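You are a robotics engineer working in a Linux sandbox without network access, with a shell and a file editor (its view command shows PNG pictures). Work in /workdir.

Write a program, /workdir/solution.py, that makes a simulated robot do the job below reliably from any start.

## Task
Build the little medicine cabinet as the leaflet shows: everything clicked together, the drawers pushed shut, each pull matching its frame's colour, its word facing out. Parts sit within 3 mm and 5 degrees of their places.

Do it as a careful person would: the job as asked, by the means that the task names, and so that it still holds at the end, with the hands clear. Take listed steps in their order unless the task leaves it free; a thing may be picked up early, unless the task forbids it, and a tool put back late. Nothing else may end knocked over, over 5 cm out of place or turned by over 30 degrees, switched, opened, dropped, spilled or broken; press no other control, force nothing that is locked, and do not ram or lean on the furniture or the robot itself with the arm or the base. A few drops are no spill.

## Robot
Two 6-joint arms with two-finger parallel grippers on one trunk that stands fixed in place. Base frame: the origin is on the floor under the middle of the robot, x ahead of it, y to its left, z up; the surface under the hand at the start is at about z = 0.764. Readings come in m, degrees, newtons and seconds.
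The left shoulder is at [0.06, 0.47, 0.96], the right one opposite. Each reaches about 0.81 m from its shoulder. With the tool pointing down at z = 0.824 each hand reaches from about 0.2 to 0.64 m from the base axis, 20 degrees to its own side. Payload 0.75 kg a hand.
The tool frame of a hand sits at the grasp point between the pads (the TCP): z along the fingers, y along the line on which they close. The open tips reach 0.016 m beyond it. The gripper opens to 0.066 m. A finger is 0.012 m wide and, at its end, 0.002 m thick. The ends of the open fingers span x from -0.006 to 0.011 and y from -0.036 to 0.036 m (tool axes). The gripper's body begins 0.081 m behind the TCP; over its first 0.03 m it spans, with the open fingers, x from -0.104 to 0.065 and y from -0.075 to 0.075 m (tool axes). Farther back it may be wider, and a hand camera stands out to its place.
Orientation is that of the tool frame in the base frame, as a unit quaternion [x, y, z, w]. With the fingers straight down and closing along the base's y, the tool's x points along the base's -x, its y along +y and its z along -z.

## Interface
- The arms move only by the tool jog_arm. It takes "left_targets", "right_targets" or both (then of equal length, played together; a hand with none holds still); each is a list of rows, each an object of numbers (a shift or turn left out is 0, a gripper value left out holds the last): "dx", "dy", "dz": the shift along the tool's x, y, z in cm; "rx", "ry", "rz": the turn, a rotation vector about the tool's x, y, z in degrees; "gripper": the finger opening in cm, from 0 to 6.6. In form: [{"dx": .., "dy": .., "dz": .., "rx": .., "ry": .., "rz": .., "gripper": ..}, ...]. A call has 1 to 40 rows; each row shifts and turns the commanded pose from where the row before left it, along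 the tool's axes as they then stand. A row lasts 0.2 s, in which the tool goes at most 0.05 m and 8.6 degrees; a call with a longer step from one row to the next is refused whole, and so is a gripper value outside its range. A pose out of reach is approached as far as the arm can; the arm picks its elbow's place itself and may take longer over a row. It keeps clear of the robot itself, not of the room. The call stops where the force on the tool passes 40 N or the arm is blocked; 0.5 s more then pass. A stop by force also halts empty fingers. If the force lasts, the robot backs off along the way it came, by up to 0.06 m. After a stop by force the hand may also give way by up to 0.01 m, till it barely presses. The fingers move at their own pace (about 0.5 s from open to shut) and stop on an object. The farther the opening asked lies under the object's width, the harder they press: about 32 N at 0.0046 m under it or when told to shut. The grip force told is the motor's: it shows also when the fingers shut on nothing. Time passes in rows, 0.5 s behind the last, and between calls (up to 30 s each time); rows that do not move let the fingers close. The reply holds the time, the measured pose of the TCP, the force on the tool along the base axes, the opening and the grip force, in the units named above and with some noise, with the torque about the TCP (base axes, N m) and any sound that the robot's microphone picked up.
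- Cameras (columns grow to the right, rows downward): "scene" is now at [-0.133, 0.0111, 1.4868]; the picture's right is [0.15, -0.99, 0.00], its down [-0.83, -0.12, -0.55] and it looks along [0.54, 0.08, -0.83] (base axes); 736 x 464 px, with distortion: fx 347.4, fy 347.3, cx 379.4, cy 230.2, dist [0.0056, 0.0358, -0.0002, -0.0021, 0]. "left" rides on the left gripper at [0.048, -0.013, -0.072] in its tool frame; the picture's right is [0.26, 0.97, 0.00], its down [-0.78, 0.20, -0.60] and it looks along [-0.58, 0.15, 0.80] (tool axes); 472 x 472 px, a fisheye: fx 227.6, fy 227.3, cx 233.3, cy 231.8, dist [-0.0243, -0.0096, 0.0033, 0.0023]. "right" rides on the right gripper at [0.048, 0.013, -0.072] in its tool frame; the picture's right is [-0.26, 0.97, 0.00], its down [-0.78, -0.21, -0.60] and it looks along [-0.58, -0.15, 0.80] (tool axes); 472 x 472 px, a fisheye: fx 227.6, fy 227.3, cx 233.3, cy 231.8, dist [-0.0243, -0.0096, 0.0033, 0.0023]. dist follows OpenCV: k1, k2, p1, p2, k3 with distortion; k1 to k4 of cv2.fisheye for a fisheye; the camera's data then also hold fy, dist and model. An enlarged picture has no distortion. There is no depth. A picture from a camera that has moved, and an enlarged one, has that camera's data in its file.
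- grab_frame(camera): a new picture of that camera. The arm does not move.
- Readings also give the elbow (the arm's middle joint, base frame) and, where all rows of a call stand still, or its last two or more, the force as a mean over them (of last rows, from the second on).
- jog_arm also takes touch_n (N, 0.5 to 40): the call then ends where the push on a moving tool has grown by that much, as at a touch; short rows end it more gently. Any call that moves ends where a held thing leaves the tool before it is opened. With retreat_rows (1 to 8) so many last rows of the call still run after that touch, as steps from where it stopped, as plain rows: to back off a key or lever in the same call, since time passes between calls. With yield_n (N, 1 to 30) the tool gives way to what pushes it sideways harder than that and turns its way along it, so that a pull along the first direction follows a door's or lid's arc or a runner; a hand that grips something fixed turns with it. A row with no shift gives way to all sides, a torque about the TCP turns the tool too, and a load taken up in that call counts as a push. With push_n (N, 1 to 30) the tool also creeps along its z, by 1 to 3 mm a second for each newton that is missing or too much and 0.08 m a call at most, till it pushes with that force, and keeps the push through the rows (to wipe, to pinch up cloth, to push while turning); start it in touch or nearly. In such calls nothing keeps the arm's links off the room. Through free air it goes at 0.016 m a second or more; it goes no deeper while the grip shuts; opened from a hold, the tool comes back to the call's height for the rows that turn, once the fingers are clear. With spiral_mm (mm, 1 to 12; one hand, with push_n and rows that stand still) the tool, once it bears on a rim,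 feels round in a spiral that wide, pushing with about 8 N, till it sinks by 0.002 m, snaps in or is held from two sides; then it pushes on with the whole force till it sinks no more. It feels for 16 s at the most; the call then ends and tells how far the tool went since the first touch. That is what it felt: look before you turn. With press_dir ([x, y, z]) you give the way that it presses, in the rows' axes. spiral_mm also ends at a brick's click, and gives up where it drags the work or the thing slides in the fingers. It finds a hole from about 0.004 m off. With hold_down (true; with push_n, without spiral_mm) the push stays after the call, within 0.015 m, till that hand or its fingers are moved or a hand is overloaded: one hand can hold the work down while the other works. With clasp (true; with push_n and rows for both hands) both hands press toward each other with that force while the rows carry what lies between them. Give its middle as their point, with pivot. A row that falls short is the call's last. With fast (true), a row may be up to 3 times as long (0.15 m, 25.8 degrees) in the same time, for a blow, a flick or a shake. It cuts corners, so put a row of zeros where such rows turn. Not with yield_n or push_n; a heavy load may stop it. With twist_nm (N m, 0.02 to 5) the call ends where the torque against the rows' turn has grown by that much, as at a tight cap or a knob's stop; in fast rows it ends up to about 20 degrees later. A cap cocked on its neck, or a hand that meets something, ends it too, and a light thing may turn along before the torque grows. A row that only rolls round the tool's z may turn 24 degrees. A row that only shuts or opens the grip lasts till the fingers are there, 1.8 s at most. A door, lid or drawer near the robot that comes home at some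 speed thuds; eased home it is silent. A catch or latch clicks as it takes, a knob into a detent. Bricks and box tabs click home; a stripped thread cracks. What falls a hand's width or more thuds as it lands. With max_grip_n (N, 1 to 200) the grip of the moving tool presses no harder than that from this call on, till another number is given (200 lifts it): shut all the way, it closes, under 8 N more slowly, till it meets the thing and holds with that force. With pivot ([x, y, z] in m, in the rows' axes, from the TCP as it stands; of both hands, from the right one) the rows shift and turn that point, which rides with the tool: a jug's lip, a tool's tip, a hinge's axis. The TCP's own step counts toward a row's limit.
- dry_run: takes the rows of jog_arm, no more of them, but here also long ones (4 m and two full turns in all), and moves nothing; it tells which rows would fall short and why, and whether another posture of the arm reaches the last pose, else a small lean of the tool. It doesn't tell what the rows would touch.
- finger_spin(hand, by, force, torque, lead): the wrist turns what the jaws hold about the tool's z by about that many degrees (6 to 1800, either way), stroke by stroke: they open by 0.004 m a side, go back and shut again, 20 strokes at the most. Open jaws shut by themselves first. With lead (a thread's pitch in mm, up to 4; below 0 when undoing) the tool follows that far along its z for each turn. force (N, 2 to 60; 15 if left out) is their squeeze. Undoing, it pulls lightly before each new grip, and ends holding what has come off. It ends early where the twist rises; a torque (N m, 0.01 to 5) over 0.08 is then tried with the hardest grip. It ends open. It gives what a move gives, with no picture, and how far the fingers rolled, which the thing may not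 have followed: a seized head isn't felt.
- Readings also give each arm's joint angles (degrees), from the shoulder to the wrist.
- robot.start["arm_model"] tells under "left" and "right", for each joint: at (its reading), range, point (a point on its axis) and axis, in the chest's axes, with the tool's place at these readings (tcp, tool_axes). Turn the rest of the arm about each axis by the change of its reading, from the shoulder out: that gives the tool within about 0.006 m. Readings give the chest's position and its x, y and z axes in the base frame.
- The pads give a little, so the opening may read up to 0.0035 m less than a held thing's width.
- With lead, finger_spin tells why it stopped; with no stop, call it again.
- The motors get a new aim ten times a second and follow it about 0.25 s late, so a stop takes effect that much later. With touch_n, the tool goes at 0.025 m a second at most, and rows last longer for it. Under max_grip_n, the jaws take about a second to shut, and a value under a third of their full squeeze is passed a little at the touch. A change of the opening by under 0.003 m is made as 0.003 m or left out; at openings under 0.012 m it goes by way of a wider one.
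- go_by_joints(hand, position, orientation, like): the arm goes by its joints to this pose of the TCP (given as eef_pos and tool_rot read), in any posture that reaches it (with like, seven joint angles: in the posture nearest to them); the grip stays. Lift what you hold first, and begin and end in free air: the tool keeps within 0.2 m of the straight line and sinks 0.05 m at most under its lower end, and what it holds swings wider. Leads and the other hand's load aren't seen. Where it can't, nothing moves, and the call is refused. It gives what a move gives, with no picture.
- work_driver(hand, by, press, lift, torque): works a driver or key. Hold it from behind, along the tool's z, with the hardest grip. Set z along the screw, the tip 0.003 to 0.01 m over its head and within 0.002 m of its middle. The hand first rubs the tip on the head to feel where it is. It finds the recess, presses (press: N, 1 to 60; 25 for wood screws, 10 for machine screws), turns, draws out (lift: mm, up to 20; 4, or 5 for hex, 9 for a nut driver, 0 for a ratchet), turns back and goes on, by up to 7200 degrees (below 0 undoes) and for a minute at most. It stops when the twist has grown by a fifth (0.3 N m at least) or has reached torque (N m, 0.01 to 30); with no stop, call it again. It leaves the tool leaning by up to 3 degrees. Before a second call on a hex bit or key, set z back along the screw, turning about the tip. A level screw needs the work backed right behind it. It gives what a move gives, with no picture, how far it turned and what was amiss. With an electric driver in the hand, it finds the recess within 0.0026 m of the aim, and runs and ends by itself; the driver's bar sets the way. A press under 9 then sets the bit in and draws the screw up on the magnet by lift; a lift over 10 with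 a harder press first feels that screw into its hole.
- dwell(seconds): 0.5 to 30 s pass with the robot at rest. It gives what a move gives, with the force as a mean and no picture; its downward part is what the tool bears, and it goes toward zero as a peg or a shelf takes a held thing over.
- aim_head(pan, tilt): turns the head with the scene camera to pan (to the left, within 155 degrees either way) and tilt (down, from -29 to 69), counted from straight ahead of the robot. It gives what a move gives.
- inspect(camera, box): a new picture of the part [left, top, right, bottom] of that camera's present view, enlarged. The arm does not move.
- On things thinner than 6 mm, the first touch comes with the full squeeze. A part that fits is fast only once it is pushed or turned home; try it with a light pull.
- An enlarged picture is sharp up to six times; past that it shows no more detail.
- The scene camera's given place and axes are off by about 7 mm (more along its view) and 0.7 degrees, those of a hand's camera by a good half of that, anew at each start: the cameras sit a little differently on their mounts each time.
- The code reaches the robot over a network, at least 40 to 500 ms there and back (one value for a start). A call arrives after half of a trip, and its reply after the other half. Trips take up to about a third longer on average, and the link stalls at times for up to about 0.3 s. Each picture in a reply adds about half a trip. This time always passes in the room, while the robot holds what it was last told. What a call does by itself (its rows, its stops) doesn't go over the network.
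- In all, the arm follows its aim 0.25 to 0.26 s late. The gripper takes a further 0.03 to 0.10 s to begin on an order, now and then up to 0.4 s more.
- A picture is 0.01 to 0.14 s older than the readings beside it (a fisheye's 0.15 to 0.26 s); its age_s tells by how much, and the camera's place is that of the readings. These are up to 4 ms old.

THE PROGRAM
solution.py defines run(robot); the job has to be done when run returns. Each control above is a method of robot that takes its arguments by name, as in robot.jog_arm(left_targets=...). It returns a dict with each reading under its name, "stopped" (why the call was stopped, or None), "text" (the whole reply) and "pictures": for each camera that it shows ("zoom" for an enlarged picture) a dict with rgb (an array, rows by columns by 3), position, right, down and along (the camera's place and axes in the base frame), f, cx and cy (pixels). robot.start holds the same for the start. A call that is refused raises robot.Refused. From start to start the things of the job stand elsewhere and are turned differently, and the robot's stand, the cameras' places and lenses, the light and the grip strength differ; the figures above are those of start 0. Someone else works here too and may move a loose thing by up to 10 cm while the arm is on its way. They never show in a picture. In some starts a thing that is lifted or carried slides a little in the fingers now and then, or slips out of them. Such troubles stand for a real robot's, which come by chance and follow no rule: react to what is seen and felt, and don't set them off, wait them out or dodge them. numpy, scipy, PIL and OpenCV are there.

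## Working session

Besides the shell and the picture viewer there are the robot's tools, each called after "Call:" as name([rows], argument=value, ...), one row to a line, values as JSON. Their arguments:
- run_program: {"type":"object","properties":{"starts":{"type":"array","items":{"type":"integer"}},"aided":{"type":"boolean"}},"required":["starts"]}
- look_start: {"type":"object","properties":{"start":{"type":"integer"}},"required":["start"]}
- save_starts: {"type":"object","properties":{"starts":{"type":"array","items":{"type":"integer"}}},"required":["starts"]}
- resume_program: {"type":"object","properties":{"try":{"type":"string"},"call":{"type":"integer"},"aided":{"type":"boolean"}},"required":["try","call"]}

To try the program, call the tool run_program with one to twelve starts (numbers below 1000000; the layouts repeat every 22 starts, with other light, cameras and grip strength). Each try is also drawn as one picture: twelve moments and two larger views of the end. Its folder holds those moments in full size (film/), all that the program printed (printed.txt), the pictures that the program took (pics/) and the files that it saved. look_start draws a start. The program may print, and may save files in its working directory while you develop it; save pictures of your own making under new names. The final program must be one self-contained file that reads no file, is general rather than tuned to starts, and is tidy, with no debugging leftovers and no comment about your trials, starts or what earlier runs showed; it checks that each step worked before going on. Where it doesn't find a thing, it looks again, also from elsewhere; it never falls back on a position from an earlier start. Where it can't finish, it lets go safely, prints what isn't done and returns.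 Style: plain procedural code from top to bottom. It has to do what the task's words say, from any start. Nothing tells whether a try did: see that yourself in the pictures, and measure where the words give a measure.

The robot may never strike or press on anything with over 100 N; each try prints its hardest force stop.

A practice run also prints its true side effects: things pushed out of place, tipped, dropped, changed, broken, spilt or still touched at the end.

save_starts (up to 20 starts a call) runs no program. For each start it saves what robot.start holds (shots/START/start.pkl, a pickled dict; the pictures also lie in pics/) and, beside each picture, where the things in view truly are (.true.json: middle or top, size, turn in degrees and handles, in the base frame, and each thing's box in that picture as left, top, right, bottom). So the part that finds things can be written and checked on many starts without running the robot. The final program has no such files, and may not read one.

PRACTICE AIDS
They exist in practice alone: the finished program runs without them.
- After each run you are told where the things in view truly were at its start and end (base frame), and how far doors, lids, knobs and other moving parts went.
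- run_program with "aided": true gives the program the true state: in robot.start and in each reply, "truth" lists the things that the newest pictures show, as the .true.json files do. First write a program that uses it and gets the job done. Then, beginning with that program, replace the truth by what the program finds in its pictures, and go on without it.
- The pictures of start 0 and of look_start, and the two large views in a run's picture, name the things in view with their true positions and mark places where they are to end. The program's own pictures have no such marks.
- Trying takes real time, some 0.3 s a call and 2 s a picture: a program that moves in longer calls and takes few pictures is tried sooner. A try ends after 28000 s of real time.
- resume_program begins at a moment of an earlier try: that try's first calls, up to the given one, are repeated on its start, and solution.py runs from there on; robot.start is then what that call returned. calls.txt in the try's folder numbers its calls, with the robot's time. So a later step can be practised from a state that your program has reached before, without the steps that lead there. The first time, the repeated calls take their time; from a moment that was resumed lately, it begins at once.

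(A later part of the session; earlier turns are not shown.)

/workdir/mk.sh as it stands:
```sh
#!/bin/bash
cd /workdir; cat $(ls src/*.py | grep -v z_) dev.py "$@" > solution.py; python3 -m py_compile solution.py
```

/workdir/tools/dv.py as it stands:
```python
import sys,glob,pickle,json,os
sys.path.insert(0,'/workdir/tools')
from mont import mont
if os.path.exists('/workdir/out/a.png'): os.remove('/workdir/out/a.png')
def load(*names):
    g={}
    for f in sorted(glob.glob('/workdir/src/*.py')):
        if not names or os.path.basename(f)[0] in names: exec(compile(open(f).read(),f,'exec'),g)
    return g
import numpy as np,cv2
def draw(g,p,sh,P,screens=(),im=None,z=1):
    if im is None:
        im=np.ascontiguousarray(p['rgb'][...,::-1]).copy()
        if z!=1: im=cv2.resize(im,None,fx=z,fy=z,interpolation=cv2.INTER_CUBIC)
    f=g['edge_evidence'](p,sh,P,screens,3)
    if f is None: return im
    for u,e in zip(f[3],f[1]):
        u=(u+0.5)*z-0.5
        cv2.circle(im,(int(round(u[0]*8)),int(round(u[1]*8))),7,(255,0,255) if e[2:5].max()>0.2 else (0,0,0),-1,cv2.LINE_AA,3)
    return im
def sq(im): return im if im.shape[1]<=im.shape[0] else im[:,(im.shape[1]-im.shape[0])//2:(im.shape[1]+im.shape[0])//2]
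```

```bash
cd /workdir && cat src/i_hand.py src/j_fit.py dev.py e9.py; cat tools/p.sh tools/res.py tools/show.py
```

```text
# ---------------------------------------------------------------- getting ready

def park(hand):
    if np.abs(state.joints[hand] - PARKED).max() > 4:
        travel(hand, PARKED)


def survey():
    """Finds all parts with the head's camera, the arms out of its way."""
    parts = list(state.parts.values())
    search([part for part in parts if part.kind in ("frame", "drawer", "top")])
    level_head()
    search([part for part in parts if part.kind in ("handle", "pull")])
    for part in parts:
        note("found", part.name, None if part.place is None else part.place[:3, 3], None if part.place is None else turn_vector(part.place))


def get_to_know(hand):
    """Looks at the board from several sides to learn where the hand and its camera truly are."""
    places = sorted((place[:3, 3] for _, place in known_things()), key=lambda point: norm(point - SHOULDER[hand]))
    mounted = False
    for index, roll, lean in ((1, 0, -10), (3, 50, 10), (5, -40, 0), (2, 20, 25), (4, -20, -20), (0, 0, 10)):
        way = (places[index % len(places)] - SHOULDER[hand]) * (1, 1, 0)
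        point = SHOULDER[hand] * (1, 1, 0) + unit(way) * np.clip(norm(way) - 30, 330, 500) + (BOARD + 170) * Z
        view = pose(point, turn(np.degrees(np.arctan2(way[1], way[0])) * Z) @ turn((180 - lean) * Y)) @ spin(roll * Z)
        travel(hand, joints_to(hand, view), 66)
        mounted = mounted or find_mount(hand)
        take_bearings(hand)
        if mounted and len(state.sightings[hand]) >= 3:
            return
    raise Stuck(f"the {hand} hand's camera does not find the parts")


def prepare():
    for hand in SHOULDER:
        follow(hand, joint_path(hand, state.joints[hand], PARKED))
    take_readings(state.robot.aim_head(pan=14, tilt=50))
    state.lens["scene"] = photograph("scene")
    state.head, state.head_doubt = camera_pose(state.lens["scene"]), (8, 1)
    survey()
    for hand in SHOULDER:
        get_to_know(hand)
        park(hand)


# ---------------------------------------------------------------- taking and setting down

def hover(hand, target, way, opening=None):
    """Brings the hand near a pose and makes sure of where it is."""
    park("right" if hand == "left" else "left")
    travel(hand, np.clip(joints_to(hand, pose(way) @ target), LOW, HIGH))
    if opening is not None:
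        set_grip(hand, opening)
    take_bearings(hand)


def look_at_load(hand, spread=(3, 3), picture=None):
    """Measures how the held part sits in the fingers."""
    part = state.held[hand]
    if state.gap[hand] < part.width - 3.5 or state.gap[hand] < 0.8 or state.gap[hand] > part.width + 3:
        raise Stuck(f"the {part.name} is not in the fingers")
    free = np.abs(part.grip[:3, :3])
    trust = np.r_[free @ (6, 1.5, 6), free @ (2, 8, 2)]
    place, share, covariance = look(hand, part.shape, tool(hand) @ inv(part.grip), spread, hand_and_load(hand)[:1], picture, trust)
    if share < 0.5:
        raise Stuck(f"the {part.name} is not seen in the fingers")
    part.grip = inv(place) @ tool(hand)
    return covariance


def pick(hand, part, grasp):
    back = -(part.place @ grasp.pose)[:3, 2]
    hover(hand, part.place @ grasp.pose, 45 * unit(back + Z), grasp.opening)
    trust = resting_trust(part.place, (20, 20), (2, 1))
    place, share, _ = look(hand, part.shape, part.place, (4, 3), known_things(part) + hand_and_load(hand), None, trust)
    if share < 0.6:
        raise Stuck(f"the {part.name} is not where it was")
    part.place = place
    target = place @ grasp.pose
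    move_through(hand, [pose(18 * back) @ target])
    for _ in range(3):
        if norm(move_through(hand, [target], 5)) < 1.5:
            break
    set_grip(hand, 0)
    note("gap", state.gap[hand])
    part.grip, part.width = inv(place) @ tool(hand), grasp.width
    part.grip[:3, 3] -= part.grip[:3, 1] * (part.grip[:3, 1] @ (part.grip - grasp.pose)[:3, 3])
    state.held[hand] = part
    glide(hand, 45 * Z, free=False)
    look_at_load(hand)
    note("grip", gap_between(grasp.pose, part.grip))


def let_go(hand, opening):
    """Opens the fingers and takes them away."""
    part = state.held[hand]
    part.place = tool(hand) @ inv(part.grip)
    set_grip(hand, opening)
    state.held[hand] = None
    glide(hand, -38 * tool(hand)[:3, 2] + 8 * Z, 6)


def set_down(hand, place, opening):
    part = state.held[hand]
    hover(hand, place @ part.grip, 40 * Z)
    look_at_load(hand)
    follow(hand, straight_path(hand, state.joints[hand], above(hand, place @ part.grip, 5), 8))
    lower(hand, (tool(hand) @ inv(part.grip) - place)[2, 3] + 2)
    let_go(hand, opening)
    trust = resting_trust(place, (20, 20), (2, 1))
    part.place, share, _ = look(hand, part.shape, place, (4, 4), known_things(part) + hand_and_load(hand), None, trust)
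    if share < 0.6:
        raise Stuck(f"the {part.name} is not where it was set down")


def fetch(part, goals, way_out):
    """Takes a part in a grip with which it can be brought to one of the goals."""
    for _ in range(5):
        hand, grasp, place, is_goal, _ = plan(part, goals, way_out)
        pick(hand, part, grasp)
        if is_goal:
            return hand, grasp, place
        set_down(hand, place, grasp.opening)
        note("save", "set down")
    raise Stuck(f"the {part.name} cannot be taken the right way")


# ---------------------------------------------------------------- fitting parts together

# How far from its seat a part first meets the cabinet, and how far it may then be off to the side.
ENTRY = {"frame": (5.3, 0.7), "top": (5, 0.7), "handle": (9.7, 0.6), "pull": (8.6, 0.4)}
UNSURE = np.diag(np.array([2, 2, 1, 0.4, 0.4, 0.7]) ** 2)


def cabinet():
    return state.parts["blue frame"]


def about_point(covariance, shape, place):
    """The covariance of a shape's pose, for the origin of the frame in which the shape has that place."""
    lever = carried(place @ pose(middle_of(shape)))
    return lever @ covariance @ lever.T


def sight(hand, goal, doubt, base, base_place, others):
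    """Corrects the pose that the held part is to get, from how the cameras see it beside its base.

    base_place and the places of the other things count from that goal. Returns it with its covariance.
    """
    part = state.held[hand]
    information, pull = inv(doubt + np.diag(np.repeat((0.5, 0.15), 3) ** 2)), np.zeros(6)
    for camera in (hand, "scene"):
        held = tool(hand) @ inv(part.grip)
        points = np.r_[around(part.shape, held, 10), around(part.shape, goal, 16)]
        picture = photograph(camera, apply(inv(eye(camera)), points))
        screens = [(shape, goal @ place) for shape, place in others] + [(hand_shape(round(state.gap[hand])), tool(hand))] * (camera == "scene")
        if camera == hand:
            part_doubt = look_at_load(hand, (2, 2), picture)
            held = seen = tool(hand) @ inv(part.grip)
            screens += hand_and_load(hand)[:1]
        else:
            seen, share, part_doubt = look(camera, part.shape, held, (3, 1), screens + [(base, goal @ base_place)], picture, (6, 1.5))
            if share < 0.6:
                continue
        found, share, base_doubt = look(camera, base, seen @ inv(held) @ goal @ base_place, (3, 1), screens + [(part.shape, seen)], picture, (6, 1.5))
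        if share < 0.6:
            continue
        ray = goal[:3, :3].T @ (goal - eye(camera))[:3, 3]
        doubt = about_point(part_doubt, part.shape, UPRIGHT) + about_point(base_doubt, base, base_place)
        doubt += np.diag(np.repeat((0.25, 0.25), 3) ** 2) + np.outer(np.r_[ray, 0, 0, 0], np.r_[ray, 0, 0, 0]) * 0.002 ** 2
        gap = gap_between(goal, held @ inv(seen) @ found @ inv(base_place))
        note("sight", camera, gap, np.sqrt(np.diag(doubt)))
        information += inv(doubt)
        pull += inv(doubt) @ gap
    if not pull.any():
        raise Stuck(f"the place for the {part.name} is not seen")
    return moved(goal, inv(information) @ pull), inv(information)


def drop_in(hand, goal, base):
    """Lowers the held part onto its base till it has caught there."""
    part = state.held[hand]
    entry, fine = ENTRY[part.kind]
    hover(hand, goal @ part.grip, (entry + 22) * Z)
    goal, doubt = sight(hand, goal, UNSURE, *base)
    for _ in range(8):
        start = above(hand, shift(z=entry) @ goal @ part.grip, 5)
        follow(hand, straight_path(hand, state.joints[hand], joints_to(hand, shift(z=entry + 14) @ goal @ part.grip), 8))
        follow(hand, straight_path(hand, state.joints[hand], start, 4))
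        goal, doubt = sight(hand, goal, doubt, *base)
        foot = inv(part.grip) @ shift(z=-50 * (part.kind == "frame"))
        line_up(hand, shift(z=entry) @ goal @ part.grip, foot, fine)
        note("truth", part.name.split()[0], "blue drawer frame")
        lower(hand, (tool(hand) @ inv(part.grip) - goal)[2, 3] - entry + 6)
        miss = gap_between(shift(z=entry) @ goal, tool(hand) @ inv(part.grip))
        note("lowered", miss, state.force[hand])
        note("truth", part.name.split()[0], "blue drawer frame")
        if miss[2] < -(2 if entry < 6 else 3):
            return
        doubt = doubt + UNSURE / 4
    raise Stuck(f"the {part.name} does not go into its place")


def slide_in(hand, goal, short):
    """Carries the held drawer into its frame, till it is `short` of being shut."""
    part, base = state.held[hand], (cabinet().shape, inv(goal) @ cabinet().place, [])
    goal = goal @ shift(z=1.8)
    base = (base[0], shift(z=-1.8) @ base[1], [])
    hover(hand, goal @ shift(x=-130) @ part.grip, 4 * Z)
    goal, doubt = sight(hand, goal, UNSURE, *base)
    for _ in range(8):
        move_through(hand, [goal @ shift(x=x) @ part.grip for x in (-128, -115)], 5)
        goal, doubt = sight(hand, goal, doubt, *base)
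        miss = gap_between(goal @ shift(x=-5), tool(hand) @ inv(part.grip) @ shift(x=110))
        note("miss", miss)
        if np.abs(miss[1:3]).max() > 1.5 or norm(miss[3:]) > 1.5:
            continue
        move_through(hand, [goal @ shift(x=-102) @ part.grip], 2, free=False)
        note("truth", "small drawer", "blue drawer frame")
        move_through(hand, [goal @ shift(x=-short) @ part.grip], 4, free=False)
        note("truth", "small drawer", "blue drawer frame")
        return
    raise Stuck(f"the {part.name} does not go into its frame")


def fingertip_pose(point, direction, leans):
    """The hand and tool pose that best bring the shut fingertips to a point, for pushing along a direction."""
    options = []
    for lean in leans:
        for yaw in range(0, 360, 15):
            approach = turn(yaw * Z) @ turn(-lean * Y) @ -Z
            for roll in (0, 90, 180, 270):
                target = grasp_at(point, approach, turn(roll * approach) @ turn(yaw * Z) @ Y, 0)
                options += [(strain(hand, target) + 3 * (1 - approach @ direction), hand, target) for hand in SHOULDER]
    best = np.inf, None, None
    for cost, hand, target in sorted(options, key=lambda option: option[0]):
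        if cost >= best[0]:
            break
        cost += approach_cost(hand, pose(-10 * direction) @ target, 0, [-25 * direction], known_things())
        if cost < best[0]:
            best = cost, hand, target
    if best[1] is None:
        raise Stuck("no hand reaches the place to press")
    note("fingertip", best[1], best[0], np.int32(joints_to(best[1], best[2])))
    return best[1:]


def press_from_above(part):
    """Presses on the middle of a frame's floor, or of the top, till it snaps in."""
    point = apply(part.place, (0, 0, -46.5 if part.kind == "frame" else 2.5))
    hand, target = fingertip_pose(point, -Z, (0, 10, 20))
    hover(hand, target, 75 * Z, 0)
    move_through(hand, [shift(z=8) @ target])
    lower(hand, (tool(hand) - target)[2, 3] + 3)
    press(hand, -Z, 30)
    glide(hand, 75 * Z)


def push_shut(part, seat):
    """Pushes a drawer in by its front."""
    inward = cabinet().place[:3, 0]
    point = apply(cabinet().place @ seat, (-4.5, 0, 28))
    hand, target = fingertip_pose(point, inward, (45, 50, 55))
    out = -(part.place - cabinet().place @ seat)[:3, 3] @ inward
    hover(hand, target, -(out + 25) * inward + 20 * Z, 0)
    move_through(hand, [pose(-(out + 20) * inward) @ target, pose(-(out + 8) * inward) @ target], 6)
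    note("truth", "small drawer", "blue drawer frame")
    move_through(hand, [pose(-3 * inward) @ target], 4, free=False)
    note("pushed", (tool(hand) - target)[:3, 3], state.force[hand])
    note("truth", "small drawer", "blue drawer frame")
    move_through(hand, [pose(2 * inward) @ target], 1.5, free=False)
    note("pushed", (tool(hand) - target)[:3, 3], state.force[hand])
    press(hand, inward, 6)
    note("truth", "small drawer", "blue drawer frame")
    glide(hand, -25 * inward + 15 * Z)


def look_again(part, guess, screens, spread=(4, 2)):
    place, share, _ = look("scene", part.shape, guess, spread, screens, None, resting_trust(guess, (20, 20), (1, 0.5)))
    if share < 0.6:
        raise Stuck(f"the {part.name} is not where it should be")
    return place


def add(part, seat, base_name=None):
    """Fits a part to the cabinet."""
    seats = [seat] + [seat @ spin(180 * Z)] * (part.kind in ("top", "handle"))
    out = -cabinet().place[:3, 0] if part.kind == "drawer" else Z
    short = 52 * out if part.kind == "drawer" else 0 * Z
    goals = [pose(short) @ cabinet().place @ seat for seat in seats]
    hand, grasp, goal = fetch(part, goals, 65 * out if part.kind == "drawer" else 35 * out)
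    seat = seats[int(np.argmin([norm(goal - other) for other in goals]))]
    state.snapped = False
    if part.kind == "drawer":
        slide_in(hand, cabinet().place @ seat, 52)
    elif part.kind == "pull":
        others = [(shape, inv(seat) @ place) for name, (shape, place) in state.built.items() if name != base_name]
        drop_in(hand, goal, (state.built[base_name][0], inv(seat) @ state.built[base_name][1], others))
    else:
        drop_in(hand, goal, (cabinet().shape, inv(seat), []))
    if part.kind in ("handle", "pull"):
        press(hand, -Z, 24)
    let_go(hand, grasp.opening)
    note("truth", part.kind, "blue drawer frame")
    if part.kind in ("frame", "top"):
        part.place = shift(z=2) @ cabinet().place @ seat
        press_from_above(part)
    if part.kind == "drawer":
        part.place = pose(short) @ cabinet().place @ seat
        push_shut(part, seat)
    part.place = cabinet().place @ seat
    note("truth", part.kind, "blue drawer frame")
    if not state.snapped and part.kind != "drawer":
        raise Stuck(f"the {part.name} did not click in")
    park(hand)
    state.built[part.name] = part.shape, seat
    del state.parts[part.name]
    cabinet().shape = join(state.built.values())
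    cabinet().place = look_again(cabinet(), cabinet().place, known_things(cabinet()))

import pickle as _pk,time as _time
np.set_printoptions(precision=2,suppress=True,linewidth=170)
LOG=[];MOVES=[];VERB=True
def extra(r=None):
    r=r or state.reply
    return ' | '.join(l for l in r['text'].split('\n') if not l.startswith(('time_s','left_','right_','chest','head pan','left joints allow','right joints allow')))
def tr(name): return [t for t in state.reply.get('truth') or [] if name in t['name']]
def tpose(t):
    c=np.array(t['centre'])*1000;n=t['name'];R=turn([0,0,t['yaw']+90])
    if 'pull' in n:
        return pose(c,R)@(spin([0,-90,0]) if t['tilt']>45 else np.eye(4))@shift(0,0,-10.5)
    off={'frame':(0,0,28 if 'blue' in n else 27.5),'top':(0,0,-5.5),'drawer':(-43.5,0,-21),'handle':(0,0,-21)}[n.split()[-1]]
    return pose(c,R)@pose(off)
class Counter:
    def __init__(s,robot,n=0): s.r=robot;s.n=n;s.start=robot.start;s.Refused=robot.Refused
    def __getattr__(s,k):
        f=getattr(s.r,k)
        def g(**a): s.n+=1;return f(**a)
        return g
SAVES={}
def note(tag,*a):
    if tag=='move':
        h=a[0];r=state.reply
        MOVES.append(dict(h=h,aims=np.array(a[2]),q=state.joints[h].copy(),F=state.force[h].copy(),T=np.array(r[h+'_torque']),gap=state.gap[h],held=state.held[h] is not None,n=state.robot.n,t=r.get('time_s'),x=extra()))
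        if extra().strip(): print('  ! call %d'%state.robot.n,extra()[:200])
    elif tag in('look','mount'):
        cam,p,shape,place,share,gap=a[:6]
        if VERB: print('  ~%s %s #%d %.2f'%(cam,'/'.join(sorted(set(shape['colours']))),len(LOG),share),np.round(gap,1))
        if not hasattr(note,'last') or note.last[0] is not p: note.last=(p,{k:v for k,v in p.items() if k!='maps'})
        LOG.append(dict(tag=tag,cam=cam,p=note.last[1],shape=shape,place=place,share=share,screens=a[6] if len(a)>6 else (),truth=state.reply.get('truth'),t=state.reply.get('time_s'),eye=eye(cam)))
    elif tag=='save':
        print('== %s call %d t=%.0f'%(a[0],state.robot.n,float(state.reply.get('time_s') or 0)))
        d={k:v for k,v in vars(state).items() if k not in('robot','reply','lens')};d['lens']={c:{k:(v if k!='rgb' else v.shape) for k,v in p.items() if k!='maps'} for c,p in state.lens.items()}
        SAVES[state.robot.n]=_pk.dumps((a[0],d))
    elif tag=='truth':
        for t in state.reply.get('truth') or []:
            if any(k in t['name'] for k in a) and abs(t['centre'][1]-cabinet().place[1,3]/1000)<0.04: print('     true',t['name'],t.get('centre'),t.get('yaw'),t.get('tilt'))
    else: print('  .',tag,*[np.round(v,2) if isinstance(v,(np.ndarray,float)) else v for v in a])
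def restore(robot,blob,n):
    import base64,zlib
    name,d=_pk.loads(zlib.decompress(base64.b64decode(blob)));vars(state).update(d);state.robot=Counter(robot,n);take_readings(robot.start)
    for p in state.lens.values(): p['rgb']=np.zeros(p['rgb'],np.uint8)
def dend():
    _pk.dump(LOG,open('log.pkl','wb'));_pk.dump(MOVES,open('moves.pkl','wb'));_pk.dump(SAVES,open('saves.pkl','wb'))
def run(robot):
    import traceback,sys,io;msg='';out=sys.stdout;sys.stdout=buf=io.StringIO()
    try: main(robot)
    except Exception: msg='\n'.join(l.strip() for l in traceback.format_exc().split('\n') if l.strip().startswith('File') or not l.startswith(' ')).replace('File "solution.py", ','').replace('\n',' | ');print(msg)
    sys.stdout=out;open('log.txt','w').write(buf.getvalue());dend();print(msg[-200:] or getattr(state,'summary',''))
def steps():
    P=state.parts
    if not state.built: state.built['blue frame']=P['blue frame'].shape,UPRIGHT
    for name,z in (('green frame',50),('yellow frame',100),('top',100),('handle',102.5)):
        if name in P: add(P[name],shift(z=z));note('save',name)
    for k,c in enumerate(COLOURS):
        dr=[n for n in state.built if 'drawer' in n]
        if len(dr)<=k:
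            p=min((p for p in P.values() if p.kind=='drawer'),key=lambda p:p.place[1,3]);add(p,shift(-58,0,-46.5+50*k));note('save',p.name);dr.append(p.name)
        if c+' pull' in P: add(P[c+' pull'],shift(-72,0,-43+50*k),dr[k]);note('save',c+' pull')
    state.summary='done'
def main(robot):
    if BLOB: restore(robot,*BLOB)
    else:
        begin(Counter(robot));prepare();note('save','prepared')
    steps()
#!/bin/bash
# p.sh RUN 'from-pattern' [nlines] [exclude-regex]
d=$(ls -d runs/$1* | head -1); awk "/$2/{f=1} f" $d/log.txt | grep -v "^ *\.\?$" | grep -v "${4:-^zzz}" | grep -v "^    [a-z~ ]*[~^]\|^  File" | sed 's/  */ /g; s/\[ /[/g; s/ \]/]/g; s/drawer frame/fr/' | cut -c1-170 | head -${3:-100}
"python3 tools/res.py RUN call -> writes blob.py for resume; no args: none"
import sys,glob,pickle,zlib,base64
if len(sys.argv)<2: open('blob.py','w').write('BLOB=None\n')
else:
    run=glob.glob(f'runs/{sys.argv[1]}_*')[0] if '_' not in sys.argv[1] else 'runs/'+sys.argv[1];S=pickle.load(open(run+'/saves.pkl','rb'));n=int(sys.argv[2])
    open('blob.py','w').write('BLOB=(%r,%d)\n'%(base64.b64encode(zlib.compress(S[n])).decode(),n));print(run,n)
import sys;sys.path.insert(0,'tools')
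from dv import *
g=load()
run=glob.glob(f'runs/{sys.argv[1]}_*')[0] if '/' not in sys.argv[1] else sys.argv[1];L=pickle.load(open(run+'/log.pkl','rb'))
ims=[]
for a in sys.argv[4:]:
    raw=a.endswith('r');i=int(a.rstrip('r'));r=L[i]
    im=np.ascontiguousarray(r['p']['rgb'][...,::-1]) if raw or r.get('shape') is None else draw(g,r['p'],r['shape'],r['place'],r['screens'])
    im=im.copy()
    if len(sys.argv)>6: im=np.ascontiguousarray(sq(im))
    cv2.putText(im,f"#{i} {r['tag']}",(3,14),0,0.55,(0,255,255),1);ims.append(im)
mont(ims,'out/a.png',int(sys.argv[2]),float(sys.argv[3]))
```

```bash
cd /workdir && python3 tools/res.py 021 63 && ./mk.sh blob.py e9.py && ls runs | tail -3
```

```text
runs/021_start3 63
019_start5
020_start3
021_start3
```

View /workdir/start0/pics/000_scene.png

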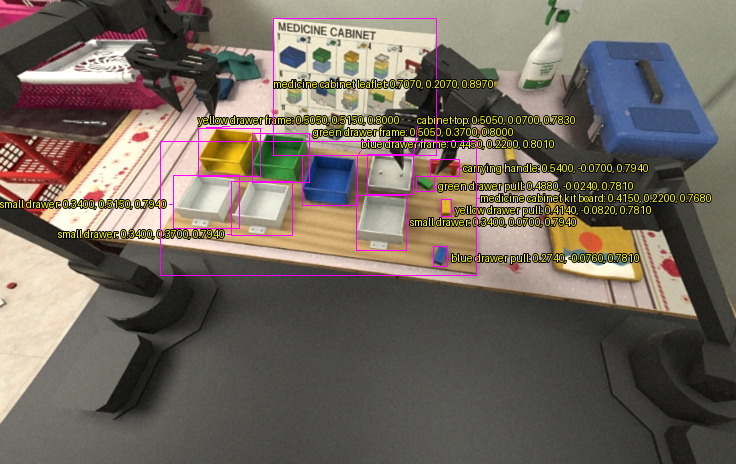

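Call:
resume_program(try="021_start3", call=63, aided=true)

```text
start 3: the program ran to its end; ended at 473 s after 221 calls; force stops 0; side effects: pd handle is still touched; picture: runs/022_start3/film.png
truly, at the start (base frame, m): blue drawer frame middle [0.445, 0.22, 0.801], turned -90.0 degrees; small drawer middle [0.34, 0.515, 0.794], turned -90.0 degrees; small drawer middle [0.34, 0.37, 0.794], turned -90.0 degrees; small drawer middle [0.34, 0.07, 0.794], turned -90.0 degrees; green drawer frame middle [0.505, 0.37, 0.8], turned -90.0 degrees; yellow drawer frame middle [0.505, 0.515, 0.8], turned -90.0 degrees; cabinet top middle [0.505, 0.07, 0.783], turned -90.0 degrees; carrying handle middle [0.54, -0.07, 0.794], turned -90.0 degrees; blue drawer pull middle [0.419, -0.043, 0.781], turned -48.0 degrees; green drawer pull middle [0.487, -0.108, 0.781], turned -54.0 degrees; yellow drawer pull middle [0.283, -0.094, 0.781], turned 108.0 degrees; medicine cabinet kit board middle [0.415, 0.22, 0.768], turned -90.0 degrees; medicine cabinet leaflet middle [0.703, 0.21, 0.897], turned -92.0 degrees
truly, at the end (base frame, m): blue drawer frame middle [0.45, 0.22, 0.801], turned -89.0 degrees; small drawer middle [0.34, 0.515, 0.794], turned -90.0 degrees; small drawer middle [0.34, 0.37, 0.794], turned -90.0 degrees; small drawer middle [0.34, 0.07, 0.794], turned -90.0 degrees; green drawer frame middle [0.45, 0.22, 0.852], turned -89.0 degrees; yellow drawer frame middle [0.451, 0.22, 0.902], turned -89.0 degrees; cabinet top middle [0.451, 0.22, 0.935], turned -90.0 degrees; carrying handle middle [0.451, 0.221, 0.967], turned -88.0 degrees; blue drawer pull middle [0.419, -0.043, 0.781], turned -48.0 degrees; green drawer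 pull middle [0.487, -0.108, 0.781], turned -54.0 degrees; yellow drawer pull middle [0.283, -0.094, 0.781], turned 108.0 degrees; medicine cabinet kit board middle [0.415, 0.22, 0.768], turned -90.0 degrees; medicine cabinet leaflet middle [0.703, 0.21, 0.897], turned -92.0 degrees; yellow t-shirt middle [0.377, -0.427, 0.775], its own corners (two of the hem, then the upper outer ends) [[0.486, -0.4, 0.777], [0.485, -0.475, 0.772], [0.406, -0.494, 0.773], [0.406, -0.364, 0.775]], the middle of its top edge [0.488, -0.423, 0.773], 29% lying open; right tool box catch middle [0.638, -0.427, 0.896], turned to 0.0 degrees (shut 0.0, open 100.0)
truly, parts that move: right tool box catch turns from 0 (shut) to 100 (open) degrees: 0 at the start, 0 to 0 on the way, 0 at the end
aceback (most recent call last): | line 1525, in run | line 1544, in main | line 1533, in steps | line 1458, in add | line 1359, in drop_in | <run_path>.Stuck: the handle does not go into its place |
```

```bash
cd /workdir && tools/p.sh 022 '' 170 '^zzz' 
```

```text
 . plan yellow frame 1 0.01 2 [('left', [518, 571, 821], [13, 32, 89, -2, 59, 12]), ('left', [462, 277, 922], [-25, 20, 88, -2, 72, -25])]
 . travel left 15 0.0
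 ~left yellow #0 0.78 [-4.4 6.8 -3.6 0.3 0.1 -0.3]
 . errors left [-0.63 0.11 -0.02 1.81 -1.56 -0.18 5.44 1.06 0.78] shift [-0.27 0.29 -1.07 0.31 0.12 -0.1]
 ~left yellow #1 0.79 [0.3 0.1 -0.6 -0.1 0.2 -0.2]
 . at [-1.85 -3.7 0.58] [0.58 0.19 0.15]
 . at [-2.01 -3.06 -0.7] [0.51 0.18 -0.]
 . at [-0.48 -1.09 -0.25] [0.17 -0.05 0.12]
 . gap 3.0
 . at [-2.34 -1.4 -5.04] [0.47 1.17 -0.07]
 ~left yellow #2 0.70 [-0.2 0.5 0.3 -0.9 -0.5 0.4]
 . grip [-0. -0.43 -0.14 -0.82 0.41 0.37]
 . travel left 21 0.0
 ~left blue/green/white #3 0.65 [31.2 -3.1 -13.6 -0.3 -2.4 -0.3]
 . errors left [-0.51 0.63 -0.43 1.81 -1.25 -0.13 6.13 0.41 2.54] shift [-1.78 -0.17 0.18 -0.19 0.39 -0.07]
 ~left yellow #4 0.64 [-0.2 -0.6 0.5 0.5 0.1 -0.6]
 ~left blue/green #5 0.00 [-0. 0. 0. -0. 0. 0.]
 ~scene yellow #6 0.79 [-2.1 -0.3 -0.6 0.3 -0.1 -0.]
 ~scene blue/green #7 0.97 [2. -0.3 0.5 -0.2 0. 0.]
 . sight scene [2.06 0.02 0.52 -0.19 0.02 0.03] [1.7 0.65 1.81 0.32 0.36 0.3]
 ~left yellow #8 0.64 [0. -0.1 0.2 0.2 -0. 0.]
 ~left blue/green #9 0.00 [-0. 0. 0. -0. 0. -0.]
 ~scene yellow #10 0.78 [-2.1 -0. -0.8 0.1 -0. -0.2]
 ~scene blue/green #11 0.97 [0.4 0.2 -0.1 0.2 0. 0.2]
 . sight scene [0.37 -0.12 -0.08 0.17 0.01 0.16] [1.77 0.68 1.92 0.33 0.38 0.3]
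 . line up [0.12 -0.16 0. -0.55 -0.07 0.16] 5.78
 true blue fr [0.448, 0.22, 0.801] -90.0 0
 true yellow fr [0.449, 0.22, 0.912] -90.0 1
 . lowered [-0.1 -0.02 -3.91 0.92 0.12 -0.42] [-1.1 1.1 3.6]
 true blue fr [0.449, 0.221, 0.801] -90.0 0
 true yellow fr [0.449, 0.221, 0.903] -90.0 0
 . at [0.45 1.43 -3.13] [-0.39 0.2 -0.34]
 true blue fr [0.449, 0.221, 0.801] -90.0 0
 true green fr [0.449, 0.221, 0.852] -90.0 0
 true yellow fr [0.449, 0.221, 0.903] -90.0 0
 . fingertip left 0.2 [-31 25 84 -1 70 -2]
 . travel left 7 0.02
 ~left blue/green/red/white/yellow #12 0.75 [-5.4 -0.2 4.8 0.1 0.5 0.4]
 . errors left [-0.82 0.35 -0.15 1.93 -1.63 -0.25 5.23 1.78 1.25] shift [1.45 -1.4 0.43 -0.1 -0.38 0.21]
 . at [0.1 -0.02 1.29] [-0.24 -0.12 0.13]
 . press 3 [0.21 0.06 -0.15] [2.4 -2.4 8.5]
 ! call 91 heard: snap
 . press 6 [-0.09 0.35 -0.94] [4.4 -2.5 13.2]
 . at [1. 0.21 -2.91] [-0.09 0.47 -0.3]
 true blue fr [0.448, 0.221, 0.801] -90.0 0
 true green fr [0.448, 0.221, 0.852] -90.0 0
 true yellow fr [0.448, 0.221, 0.902] -90.0 0
 . travel left 15 0.0
 ~scene blue/green/yellow #13 0.82 [0.8 1. -0.1 -0.1 0. -0.3]
== yellow frame call 95 t=0
 . plan top 1 0.39 13 [('left', [459, 69, 800], [-44, 53, 53, -1, 74, 44]), ('left', [403, 220, 950], [-35, 14, 92, -1, 74, 53])]
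 . travel left 28 0.0
 ~left blue/green/red/white/yellow #14 0.79 [4.4 -2.1 -1.7 0.1 -0.4 0.3]
 . errors left [-0.66 0.65 -0.17 1.73 -1.72 0.01 5.59 2.04 3.34] shift [1. 0.84 0.73 0.27 0. 0.06]
 ~left white #15 0.83 [-0. 0.1 0.5 0.4 0.1 0.2]
 . at [1.92 -0.33 1.3] [-0.52 -0.13 0.13]
 . at [0.75 0.15 1.56] [-0.27 0.1 -0.13]
 . at [1.13 -0.43 -0.57] [-0.11 0.27 0.02]
 . gap 2.9
 . at [-1.45 3.29 -11.28] [0.77 1.33 0.01]
 ~left white #16 0.69 [-0.3 0.1 2. 0.8 1.7 0.4]
 . grip [1.08 -0.3 4.49 -1.95 -0.36 0.46]
 . travel left 29 6.59
 ~left blue/green/white/yellow #17 0.62 [-12.3 -31.7 4.2 -2.3 0.9 -0.1]
 . errors left [-0.64 0.71 -0.52 1.79 -1.52 -0.01 4.15 1.49 2.97] shift [-0.83 -0.42 -0.94 -0.1 -0. -0.03]
 ~left white #18 0.78 [0.4 0.4 -2. -0.3 -1.5 -0.3]
 ~left blue/green/yellow #19 0.45 [-1.8 0.3 1.2 0.4 1.3 0.1]
 ~scene white #20 0.84 [-0.5 -0.3 -1.4 -0.6 -0.8 -0.3]
 ~scene blue/green/yellow #21 0.81 [-1.7 1.6 1.7 0.8 0.9 0.2]
 . sight scene [-0.16 0.23 1.71 0.77 0.86 0.25] [2.38 0.88 2.55 0.45 0.49 0.36]
 ~left white #22 0.79 [0.1 -0. -0.1 -0.1 0. 0.]
 ~left blue/green/yellow #23 0.48 [-1. 0.4 -0.3 -0.1 0.4 0.]
 ~scene white #24 0.88 [-0.6 -1. -1.5 -0.8 -0.7 -0.3]
 ~scene blue/green/yellow #25 0.74 [-1.5 1.4 1.4 0.6 0.3 0.1]
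 . sight scene [-0.91 0.34 1.43 0.61 0.33 0.08] [2.3 0.82 2.43 0.41 0.47 0.35]
 . line up [-2.05 0.83 0. 0.19 0.4 -0.14] 5.63
 . line up [-0.4 -1.39 0. -0.37 0.17 -0.14] 5.53
 . line up [-0.73 -1.08 0. -0.29 0.25 -0.06] 5.51
 . line up [-0.79 -0.18 0. -0.04 0.18 -0.14] 5.39
 . line up [-0.46 0.35 0. 0.06 0.12 -0.14] 5.19
 true blue fr [0.448, 0.221, 0.801] -90.0 0
 true cabinet top [0.45, 0.221, 0.943] -90.0 1
 . lowered [1.11 -0.39 -2.4 0.21 0.01 0.13] [-3.8 2.4 8.5]
 true blue fr [0.45, 0.222, 0.801] -90.0 0
 true cabinet top [0.45, 0.222, 0.936] -90.0 0
 . at [0.68 1.38 -2.83] [0.05 0.28 -0.24]
 true blue fr [0.45, 0.222, 0.801] -90.0 0
 true cabinet top [0.45, 0.222, 0.936] -90.0 0
 . fingertip left 0.2 [-31 23 78 -1 79 -1]
 . travel left 12 0.0
 ~left blue/green/red/white/yellow #26 0.76 [-1.3 -0.4 2.9 0.1 0.2 0.2]
 . errors left [-0.7 0.43 -0.53 1.8 -1.25 -0.03 4.67 1.75 -0.17] shift [0.89 0.04 0.75 -0.01 -0.02 0.04]
 . at [0.34 -1.74 -1.56] [-0.2 -0.16 -0.05]
 . press 3 [-0.09 0.19 0.02] [-2.1 1.6 7.3]
 . press 6 [0.31 0.06 -0.14] [2.6 -2. 14.8]
 . press 9 [0.31 0.26 -0.13] [4.9 -2.9 17.1]
 . press 12 [0.22 0.45 -0.12] [-2.1 1.5 18.2]
 . press 15 [0.42 0.34 -0.31] [2.1 -2.3 24.3]
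 . press 18 [0.42 0.33 -0.3] [-2.5 0.5 23.3]
 ! call 132 heard: snap
 . press 21 [0.12 0.13 -1.01] [-3.1 0.5 23.9]
 . at [-0.24 -0.16 -3.06] [-0.19 0.28 -0.19]
 true blue fr [0.45, 0.222, 0.801] -90.0 0
 true cabinet top [0.45, 0.222, 0.935] -90.0 0
 . travel left 15 0.0
 ~scene blue/green/white/yellow #27 0.84 [0.6 0.1 1.5 0. 0.1 0.2]
== top call 136 t=0
 . plan handle 2 0.59 4 [('right', [550, -66, 816], [32, 60, 39, 21, 70, -64]), ('right', [331, -36, 817], [52, 30, 96, 23, 38, -54])]
 . travel right 39 130.89
 ~right blue/green/red/white/yellow #28 0.76 [0.8 1.8 -0.7 0.1 -0. -0.1]
 . errors right [0.99 -0.26 0.22 -4.45 -0.37 4.14 5.76 10.78 -1.36] shift [-0.59 0.07 -0.05 -0.16 0.07 -0.04]
 ~right red #29 0.73 [0.2 -0.2 0.9 -0.7 -0.9 -0.3]
 . at [-0.96 0.21 -0.28] [-0.39 0.02 0.34]
 . at [1.22 2.84 1.19] [0.25 -0.21 0.16]
 . at [-4.13 2.88 -7.88] [-0.6 -0.05 0.12]
 . at [-1.64 4.32 -2.25] [-0.13 -0.22 -0.07]
 . gap 14.8
 . at [-1.12 -2.45 -7.69] [-0.49 0.89 0.13]
 ~right red #30 0.74 [0.4 -0.8 1.3 -0.5 -1.4 -0.2]
 . grip [-2.97 -0.53 4.66 -1.51 -0.57 0.13]
 . travel right 12 0.0
 ~right blue/green/white/yellow #31 0.77 [6.6 -2.4 -2.9 -0.3 -0.6 -0.2]
 . errors right [1.4 0.09 -0.3 -4.16 -0.24 4.41 9.41 5.81 -1.62] shift [0.97 -1.24 0.05 -0.28 -0.2 0.04]
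 ~right red #32 0.66 [-0.1 0. 1.3 0.9 -0.2 0.1]
 . at [-2.82 0.25 0.71] [-0.14 0.29 -0.57]
 ~right red #33 0.90 [-0.5 1.4 0. -0.7 -0.1 0.3]
== set down call 156 t=0
 . plan handle 1 0.07 2 [('left', [330, -39, 816], [-61, 54, 47, -2, 77, 27]), ('left', [460, 220, 975], [-31, 22, 74, -1, 84, 57])]
 . travel right 28 0.0
 . travel left 24 0.0
 ~left blue/green/red/yellow #34 0.83 [14.1 21.6 -3.3 1.8 -1.2 0.3]
 . errors left [-0.4 0.81 -0.27 1.53 -1.64 0.36 5.26 0.78 3.64] shift [0.33 2.28 1.43 0.35 0.1 0.07]
 ~left red #35 0.76 [-0.4 2. 3.7 -0.4 -0.3 -0.1]
 . at [1.05 0.34 -10.55] [-0. 0.81 -0.16]
 . at [1.62 0.01 -1.17] [-0.48 0.15 -0.1]
 . at [0.53 0.73 -1.3] [-0.15 0.15 -0.26]
 . at [-0.28 0.44 -1.52] [0.01 0.15 -0.27]
 . gap 14.8
 . at [-0.49 3.52 -8.56] [0.45 1.15 -0.23]
 ~left red #36 0.72 [-0.2 -4.7 -5.1 0.2 1.9 -0.1]
 . grip [5.85 -1.33 -3.23 -2.18 0.07 -0.34]
 . travel left 23 7.55
 ~left blue/green/white/yellow #37 0.75 [16.5 1.8 -7.9 -0.1 -1. -0.2]
 . errors left [-0.41 0.75 -0.8 1.54 -0.91 0.27 4.62 0.2 1.18] shift [-0.27 -1.17 -0.85 0.11 0.08 -0.09]
 ~left red #38 0.71 [-0.4 -0.4 -0.5 -0.5 1. -0.2]
 ~left blue/green/white/yellow #39 0.87 [0.2 2.6 1.1 0.9 0.8 -0.1]
 . sight left [1.65 0.92 1.12 0.93 0.81 -0.1] [0.49 0.69 0.87 0.98 1.09 0.41]
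 ~scene red #40 0.85 [3.3 4.1 -2. 1.8 -2.5 1.1]
 ~scene blue/green/white/yellow #41 0.78 [-8.5 -8. 2.2 -1.7 2.2 -1.3]
 . sight scene [-4.48 -5.04 2.04 -1.69 2.22 -1.26] [2.07 0.77 2.02 0.43 0.58 0.5]
 ~left red #42 0.61 [-2.3 -0.9 -0.8 -1. 3.9 -0.6]
 ~left blue/green/white/yellow #43 0.83 [-1.4 5.3 3.9 1.5 0.4 0.5]
 . sight left [-0.62 2.62 3.82 1.49 0.43 0.48] [0.68 0.69 0.79 0.94 1.11 0.43]
 ~scene red #44 0.77 [1.9 3.2 -0.1 1. -2.9 -0.]
 ~scene blue/green/white/yellow #45 0.80 [-7.6 -1. 2.5 0. 2.1 0.5]
 . sight scene [-3.77 -1.05 2.44 0.04 2.14 0.48] [2.44 1.01 2.2 0.49 0.75 0.57]
 . line up [1.31 1.78 0. 0.91 -3.16 0.77] 5.33
 . line up [0.36 -0.76 0. 0.38 -2.88 0.51] 4.94
 . line up [0.55 0.09 0. 0.6 -2.8 0.52] 4.15
 . line up [-0.13 0.47 0. 0.73 -2.64 0.53] 3.35
 . line up [-0.41 -0.09 0. 0.65 -2.55 0.53] 3.26
 . line up [0.3 0.11 0. 0.83 -2.52 0.05] 2.26
 . line up [0.29 -0.31 0. 0.68 -2.51 0.04] 2.16
 . line up [-0.15 0.13 0. 0.86 -2.32 0.06] 1.88
 . line up [-0.15 0.24 0. 0.87 -2.3 0.06] 1.78
 . line up [0.31 -0.27 0. 0.77 -2.2 0.06] 0.78
 . line up [0.19 -0.03 0. 0.96 -2.15 0.07] 0.28
 . line up [0.29 -0.23 0. 0.97 -2.14 0.07] 0.18
 true blue fr [0.45, 0.222, 0.801] -90.0 0
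 true carrying handle [0.451, 0.223, 0.965] -90.0 4
```

```bash
cd /workdir && tools/p.sh 022 'true carrying handle' 60 'line up' | cut -c1-130; python3 tools/show.py 022 4 0.8 35 36 38 39 40 41 42 44
```

```text
 true carrying handle [0.451, 0.223, 0.965] -90.0 4
 . lowered [0.01 -0.35 -0.91 -1.1 2.03 0.09] [-1.9 2.2 6.1]
 true blue fr [0.45, 0.222, 0.801] -90.0 0
 true carrying handle [0.451, 0.223, 0.964] -90.0 4
 ~left red #46 0.65 [-1.5 -0.6 -0.3 -3.1 2.5 -1.1]
 ~left blue/green/white/yellow #47 0.87 [-0.1 5.7 3.1 1.6 0. 0.4]
 . sight left [-0.04 2.88 3.02 1.56 0.04 0.44] [0.76 0.68 0.85 1.03 1.25 0.48]
 ~scene red #48 0.67 [-3.3 1.1 2.9 1.9 0.2 -0.1]
 ~scene blue/green/white/yellow #49 0.80 [4.2 -1.6 -1.3 -1. -1.1 0.7]
 . sight scene [2.16 0.1 -1.33 -0.96 -1.13 0.65] [3.08 1.3 2.54 0.54 0.97 0.7]
 true blue fr [0.45, 0.222, 0.801] -90.0 0
 true carrying handle [0.451, 0.223, 0.968] -89.0 8
 . lowered [-0.91 -0.22 -0.03 -2.4 1.73 0.15] [-5.2 3.7 5.2]
 true blue fr [0.45, 0.222, 0.801] -90.0 0
 true carrying handle [0.451, 0.223, 0.965] -88.0 7
 ~left red #50 0.64 [-0.2 -0.1 -0.1 -0.1 0.3 -0.1]
 ~left blue/green/white/yellow #51 0.86 [-0.8 4.7 2.9 1.4 -0.2 0.4]
 . sight left [-1.15 2.15 2.83 1.41 -0.18 0.44] [0.6 0.61 0.84 0.98 1.06 0.48]
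 ~scene red #52 0.72 [-3.6 1.8 4.4 2.7 -2.2 -0.6]
 ~scene blue/green/white/yellow #53 0.79 [-1.7 -3.3 -2.7 -1.3 1.6 1.]
 . sight scene [1.21 -1.01 -2.79 -1.27 1.62 1.03] [2.85 1.14 2.89 0.52 0.79 0.63]
 true blue fr [0.45, 0.222, 0.801] -90.0 0
 true carrying handle [0.451, 0.221, 0.968] -88.0 10
 . lowered [-0.44 -0.8 1.37 0.69 -0.25 0.05] [-5.6 3.5 8.]
 true blue fr [0.45, 0.222, 0.801] -90.0 0
 true carrying handle [0.451, 0.221, 0.966] -88.0 10
 ~left red #54 0.63 [-0.9 -0.3 -0.1 -0.5 1.4 -0.3]
 ~left blue/green/white/yellow #55 0.87 [-0.6 6.4 3.2 2. -0.2 0.4]
 . sight left [-0.97 2.84 3.14 1.98 -0.21 0.38] [0.57 0.55 0.81 0.9 1.01 0.48]
 ~scene red #56 0.65 [-3.2 1. 2.8 1.8 0.2 -0.]
 ~scene blue/green/white/yellow #57 0.76 [2.9 0.9 -0.7 0.3 -1. 0.4]
 . sight scene [1.22 0.35 -0.73 0.3 -0.96 0.4] [2.99 1.21 2.73 0.53 0.85 0.68]
 true blue fr [0.45, 0.222, 0.801] -90.0 0
 true carrying handle [0.452, 0.223, 0.968] -88.0 12
 . lowered [0.56 -0.4 2.98 0.04 0.75 -0.47] [-6.5 4.6 9.9]
 true blue fr [0.45, 0.221, 0.801] -90.0 0
 true carrying handle [0.452, 0.222, 0.967] -89.0 11
 ~left red #58 0.65 [0.2 0.3 -2.1 0.3 0.4 0.]
 ~left blue/green/white/yellow #59 0.76 [1.7 3.6 0.7 1.3 -0.3 0.7]
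 . sight left [1.17 1.34 0.7 1.29 -0.29 0.72] [0.64 0.6 0.93 1. 1.22 0.51]
 ~scene red #60 0.67 [-2.2 1.8 1.2 1.1 0.2 0.5]
 ~scene blue/green/white/yellow #61 0.79 [2.3 0.4 0.1 0.9 -0.7 0.2]
 . sight scene [1.07 -1.19 0.06 0.9 -0.69 0.24] [3.13 1.22 2.95 0.6 0.94 0.79]
 true blue fr [0.45, 0.221, 0.801] -90.0 0
 true carrying handle [0.452, 0.222, 0.969] -88.0 12
 . lowered [0.52 0.09 1.33 -0.01 -0.1 -0.29] [-3. 2.6 6.3]
 true blue fr [0.45, 0.221, 0.801] -90.0 0
 true carrying handle [0.453, 0.222, 0.966] -88.0 12
 ~left red #62 0.63 [-0.2 0. 0.1 0. 0.2 0.1]
 ~left blue/green/white/yellow #63 0.86 [-2.7 5. 3.6 1.8 0.5 0.7]
 . sight left [-1.84 1.86 3.55 1.78 0.49 0.7] [0.58 0.56 0.88 0.89 1.1 0.47]
 ~scene red #64 0.67 [-1.1 1.6 0.8 1.3 -0.7 0.6]
 ~scene blue/green/white/yellow #65 0.78 [-2.7 -0.3 1.6 0.3 0.3 -0.]
 . sight scene [-2.12 -0.86 1.58 0.34 0.3 -0.01] [2.96 1.14 2.9 0.54 0.81 0.74]
 true blue fr [0.45, 0.221, 0.801] -90.0 0
 true carrying handle [0.451, 0.222, 0.972] -88.0 12
 . lowered [-0.59 -0.27 0.69 -0.06 0.29 0.19] [-4.9 4.4 5.2]
 true blue fr [0.45, 0.221, 0.801] -90.0 0
 true carrying handle [0.451, 0.221, 0.966] -88.0 12
 ~left red #66 0.64 [-0.7 -0. 0. -0.1 1.1 0.]
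```

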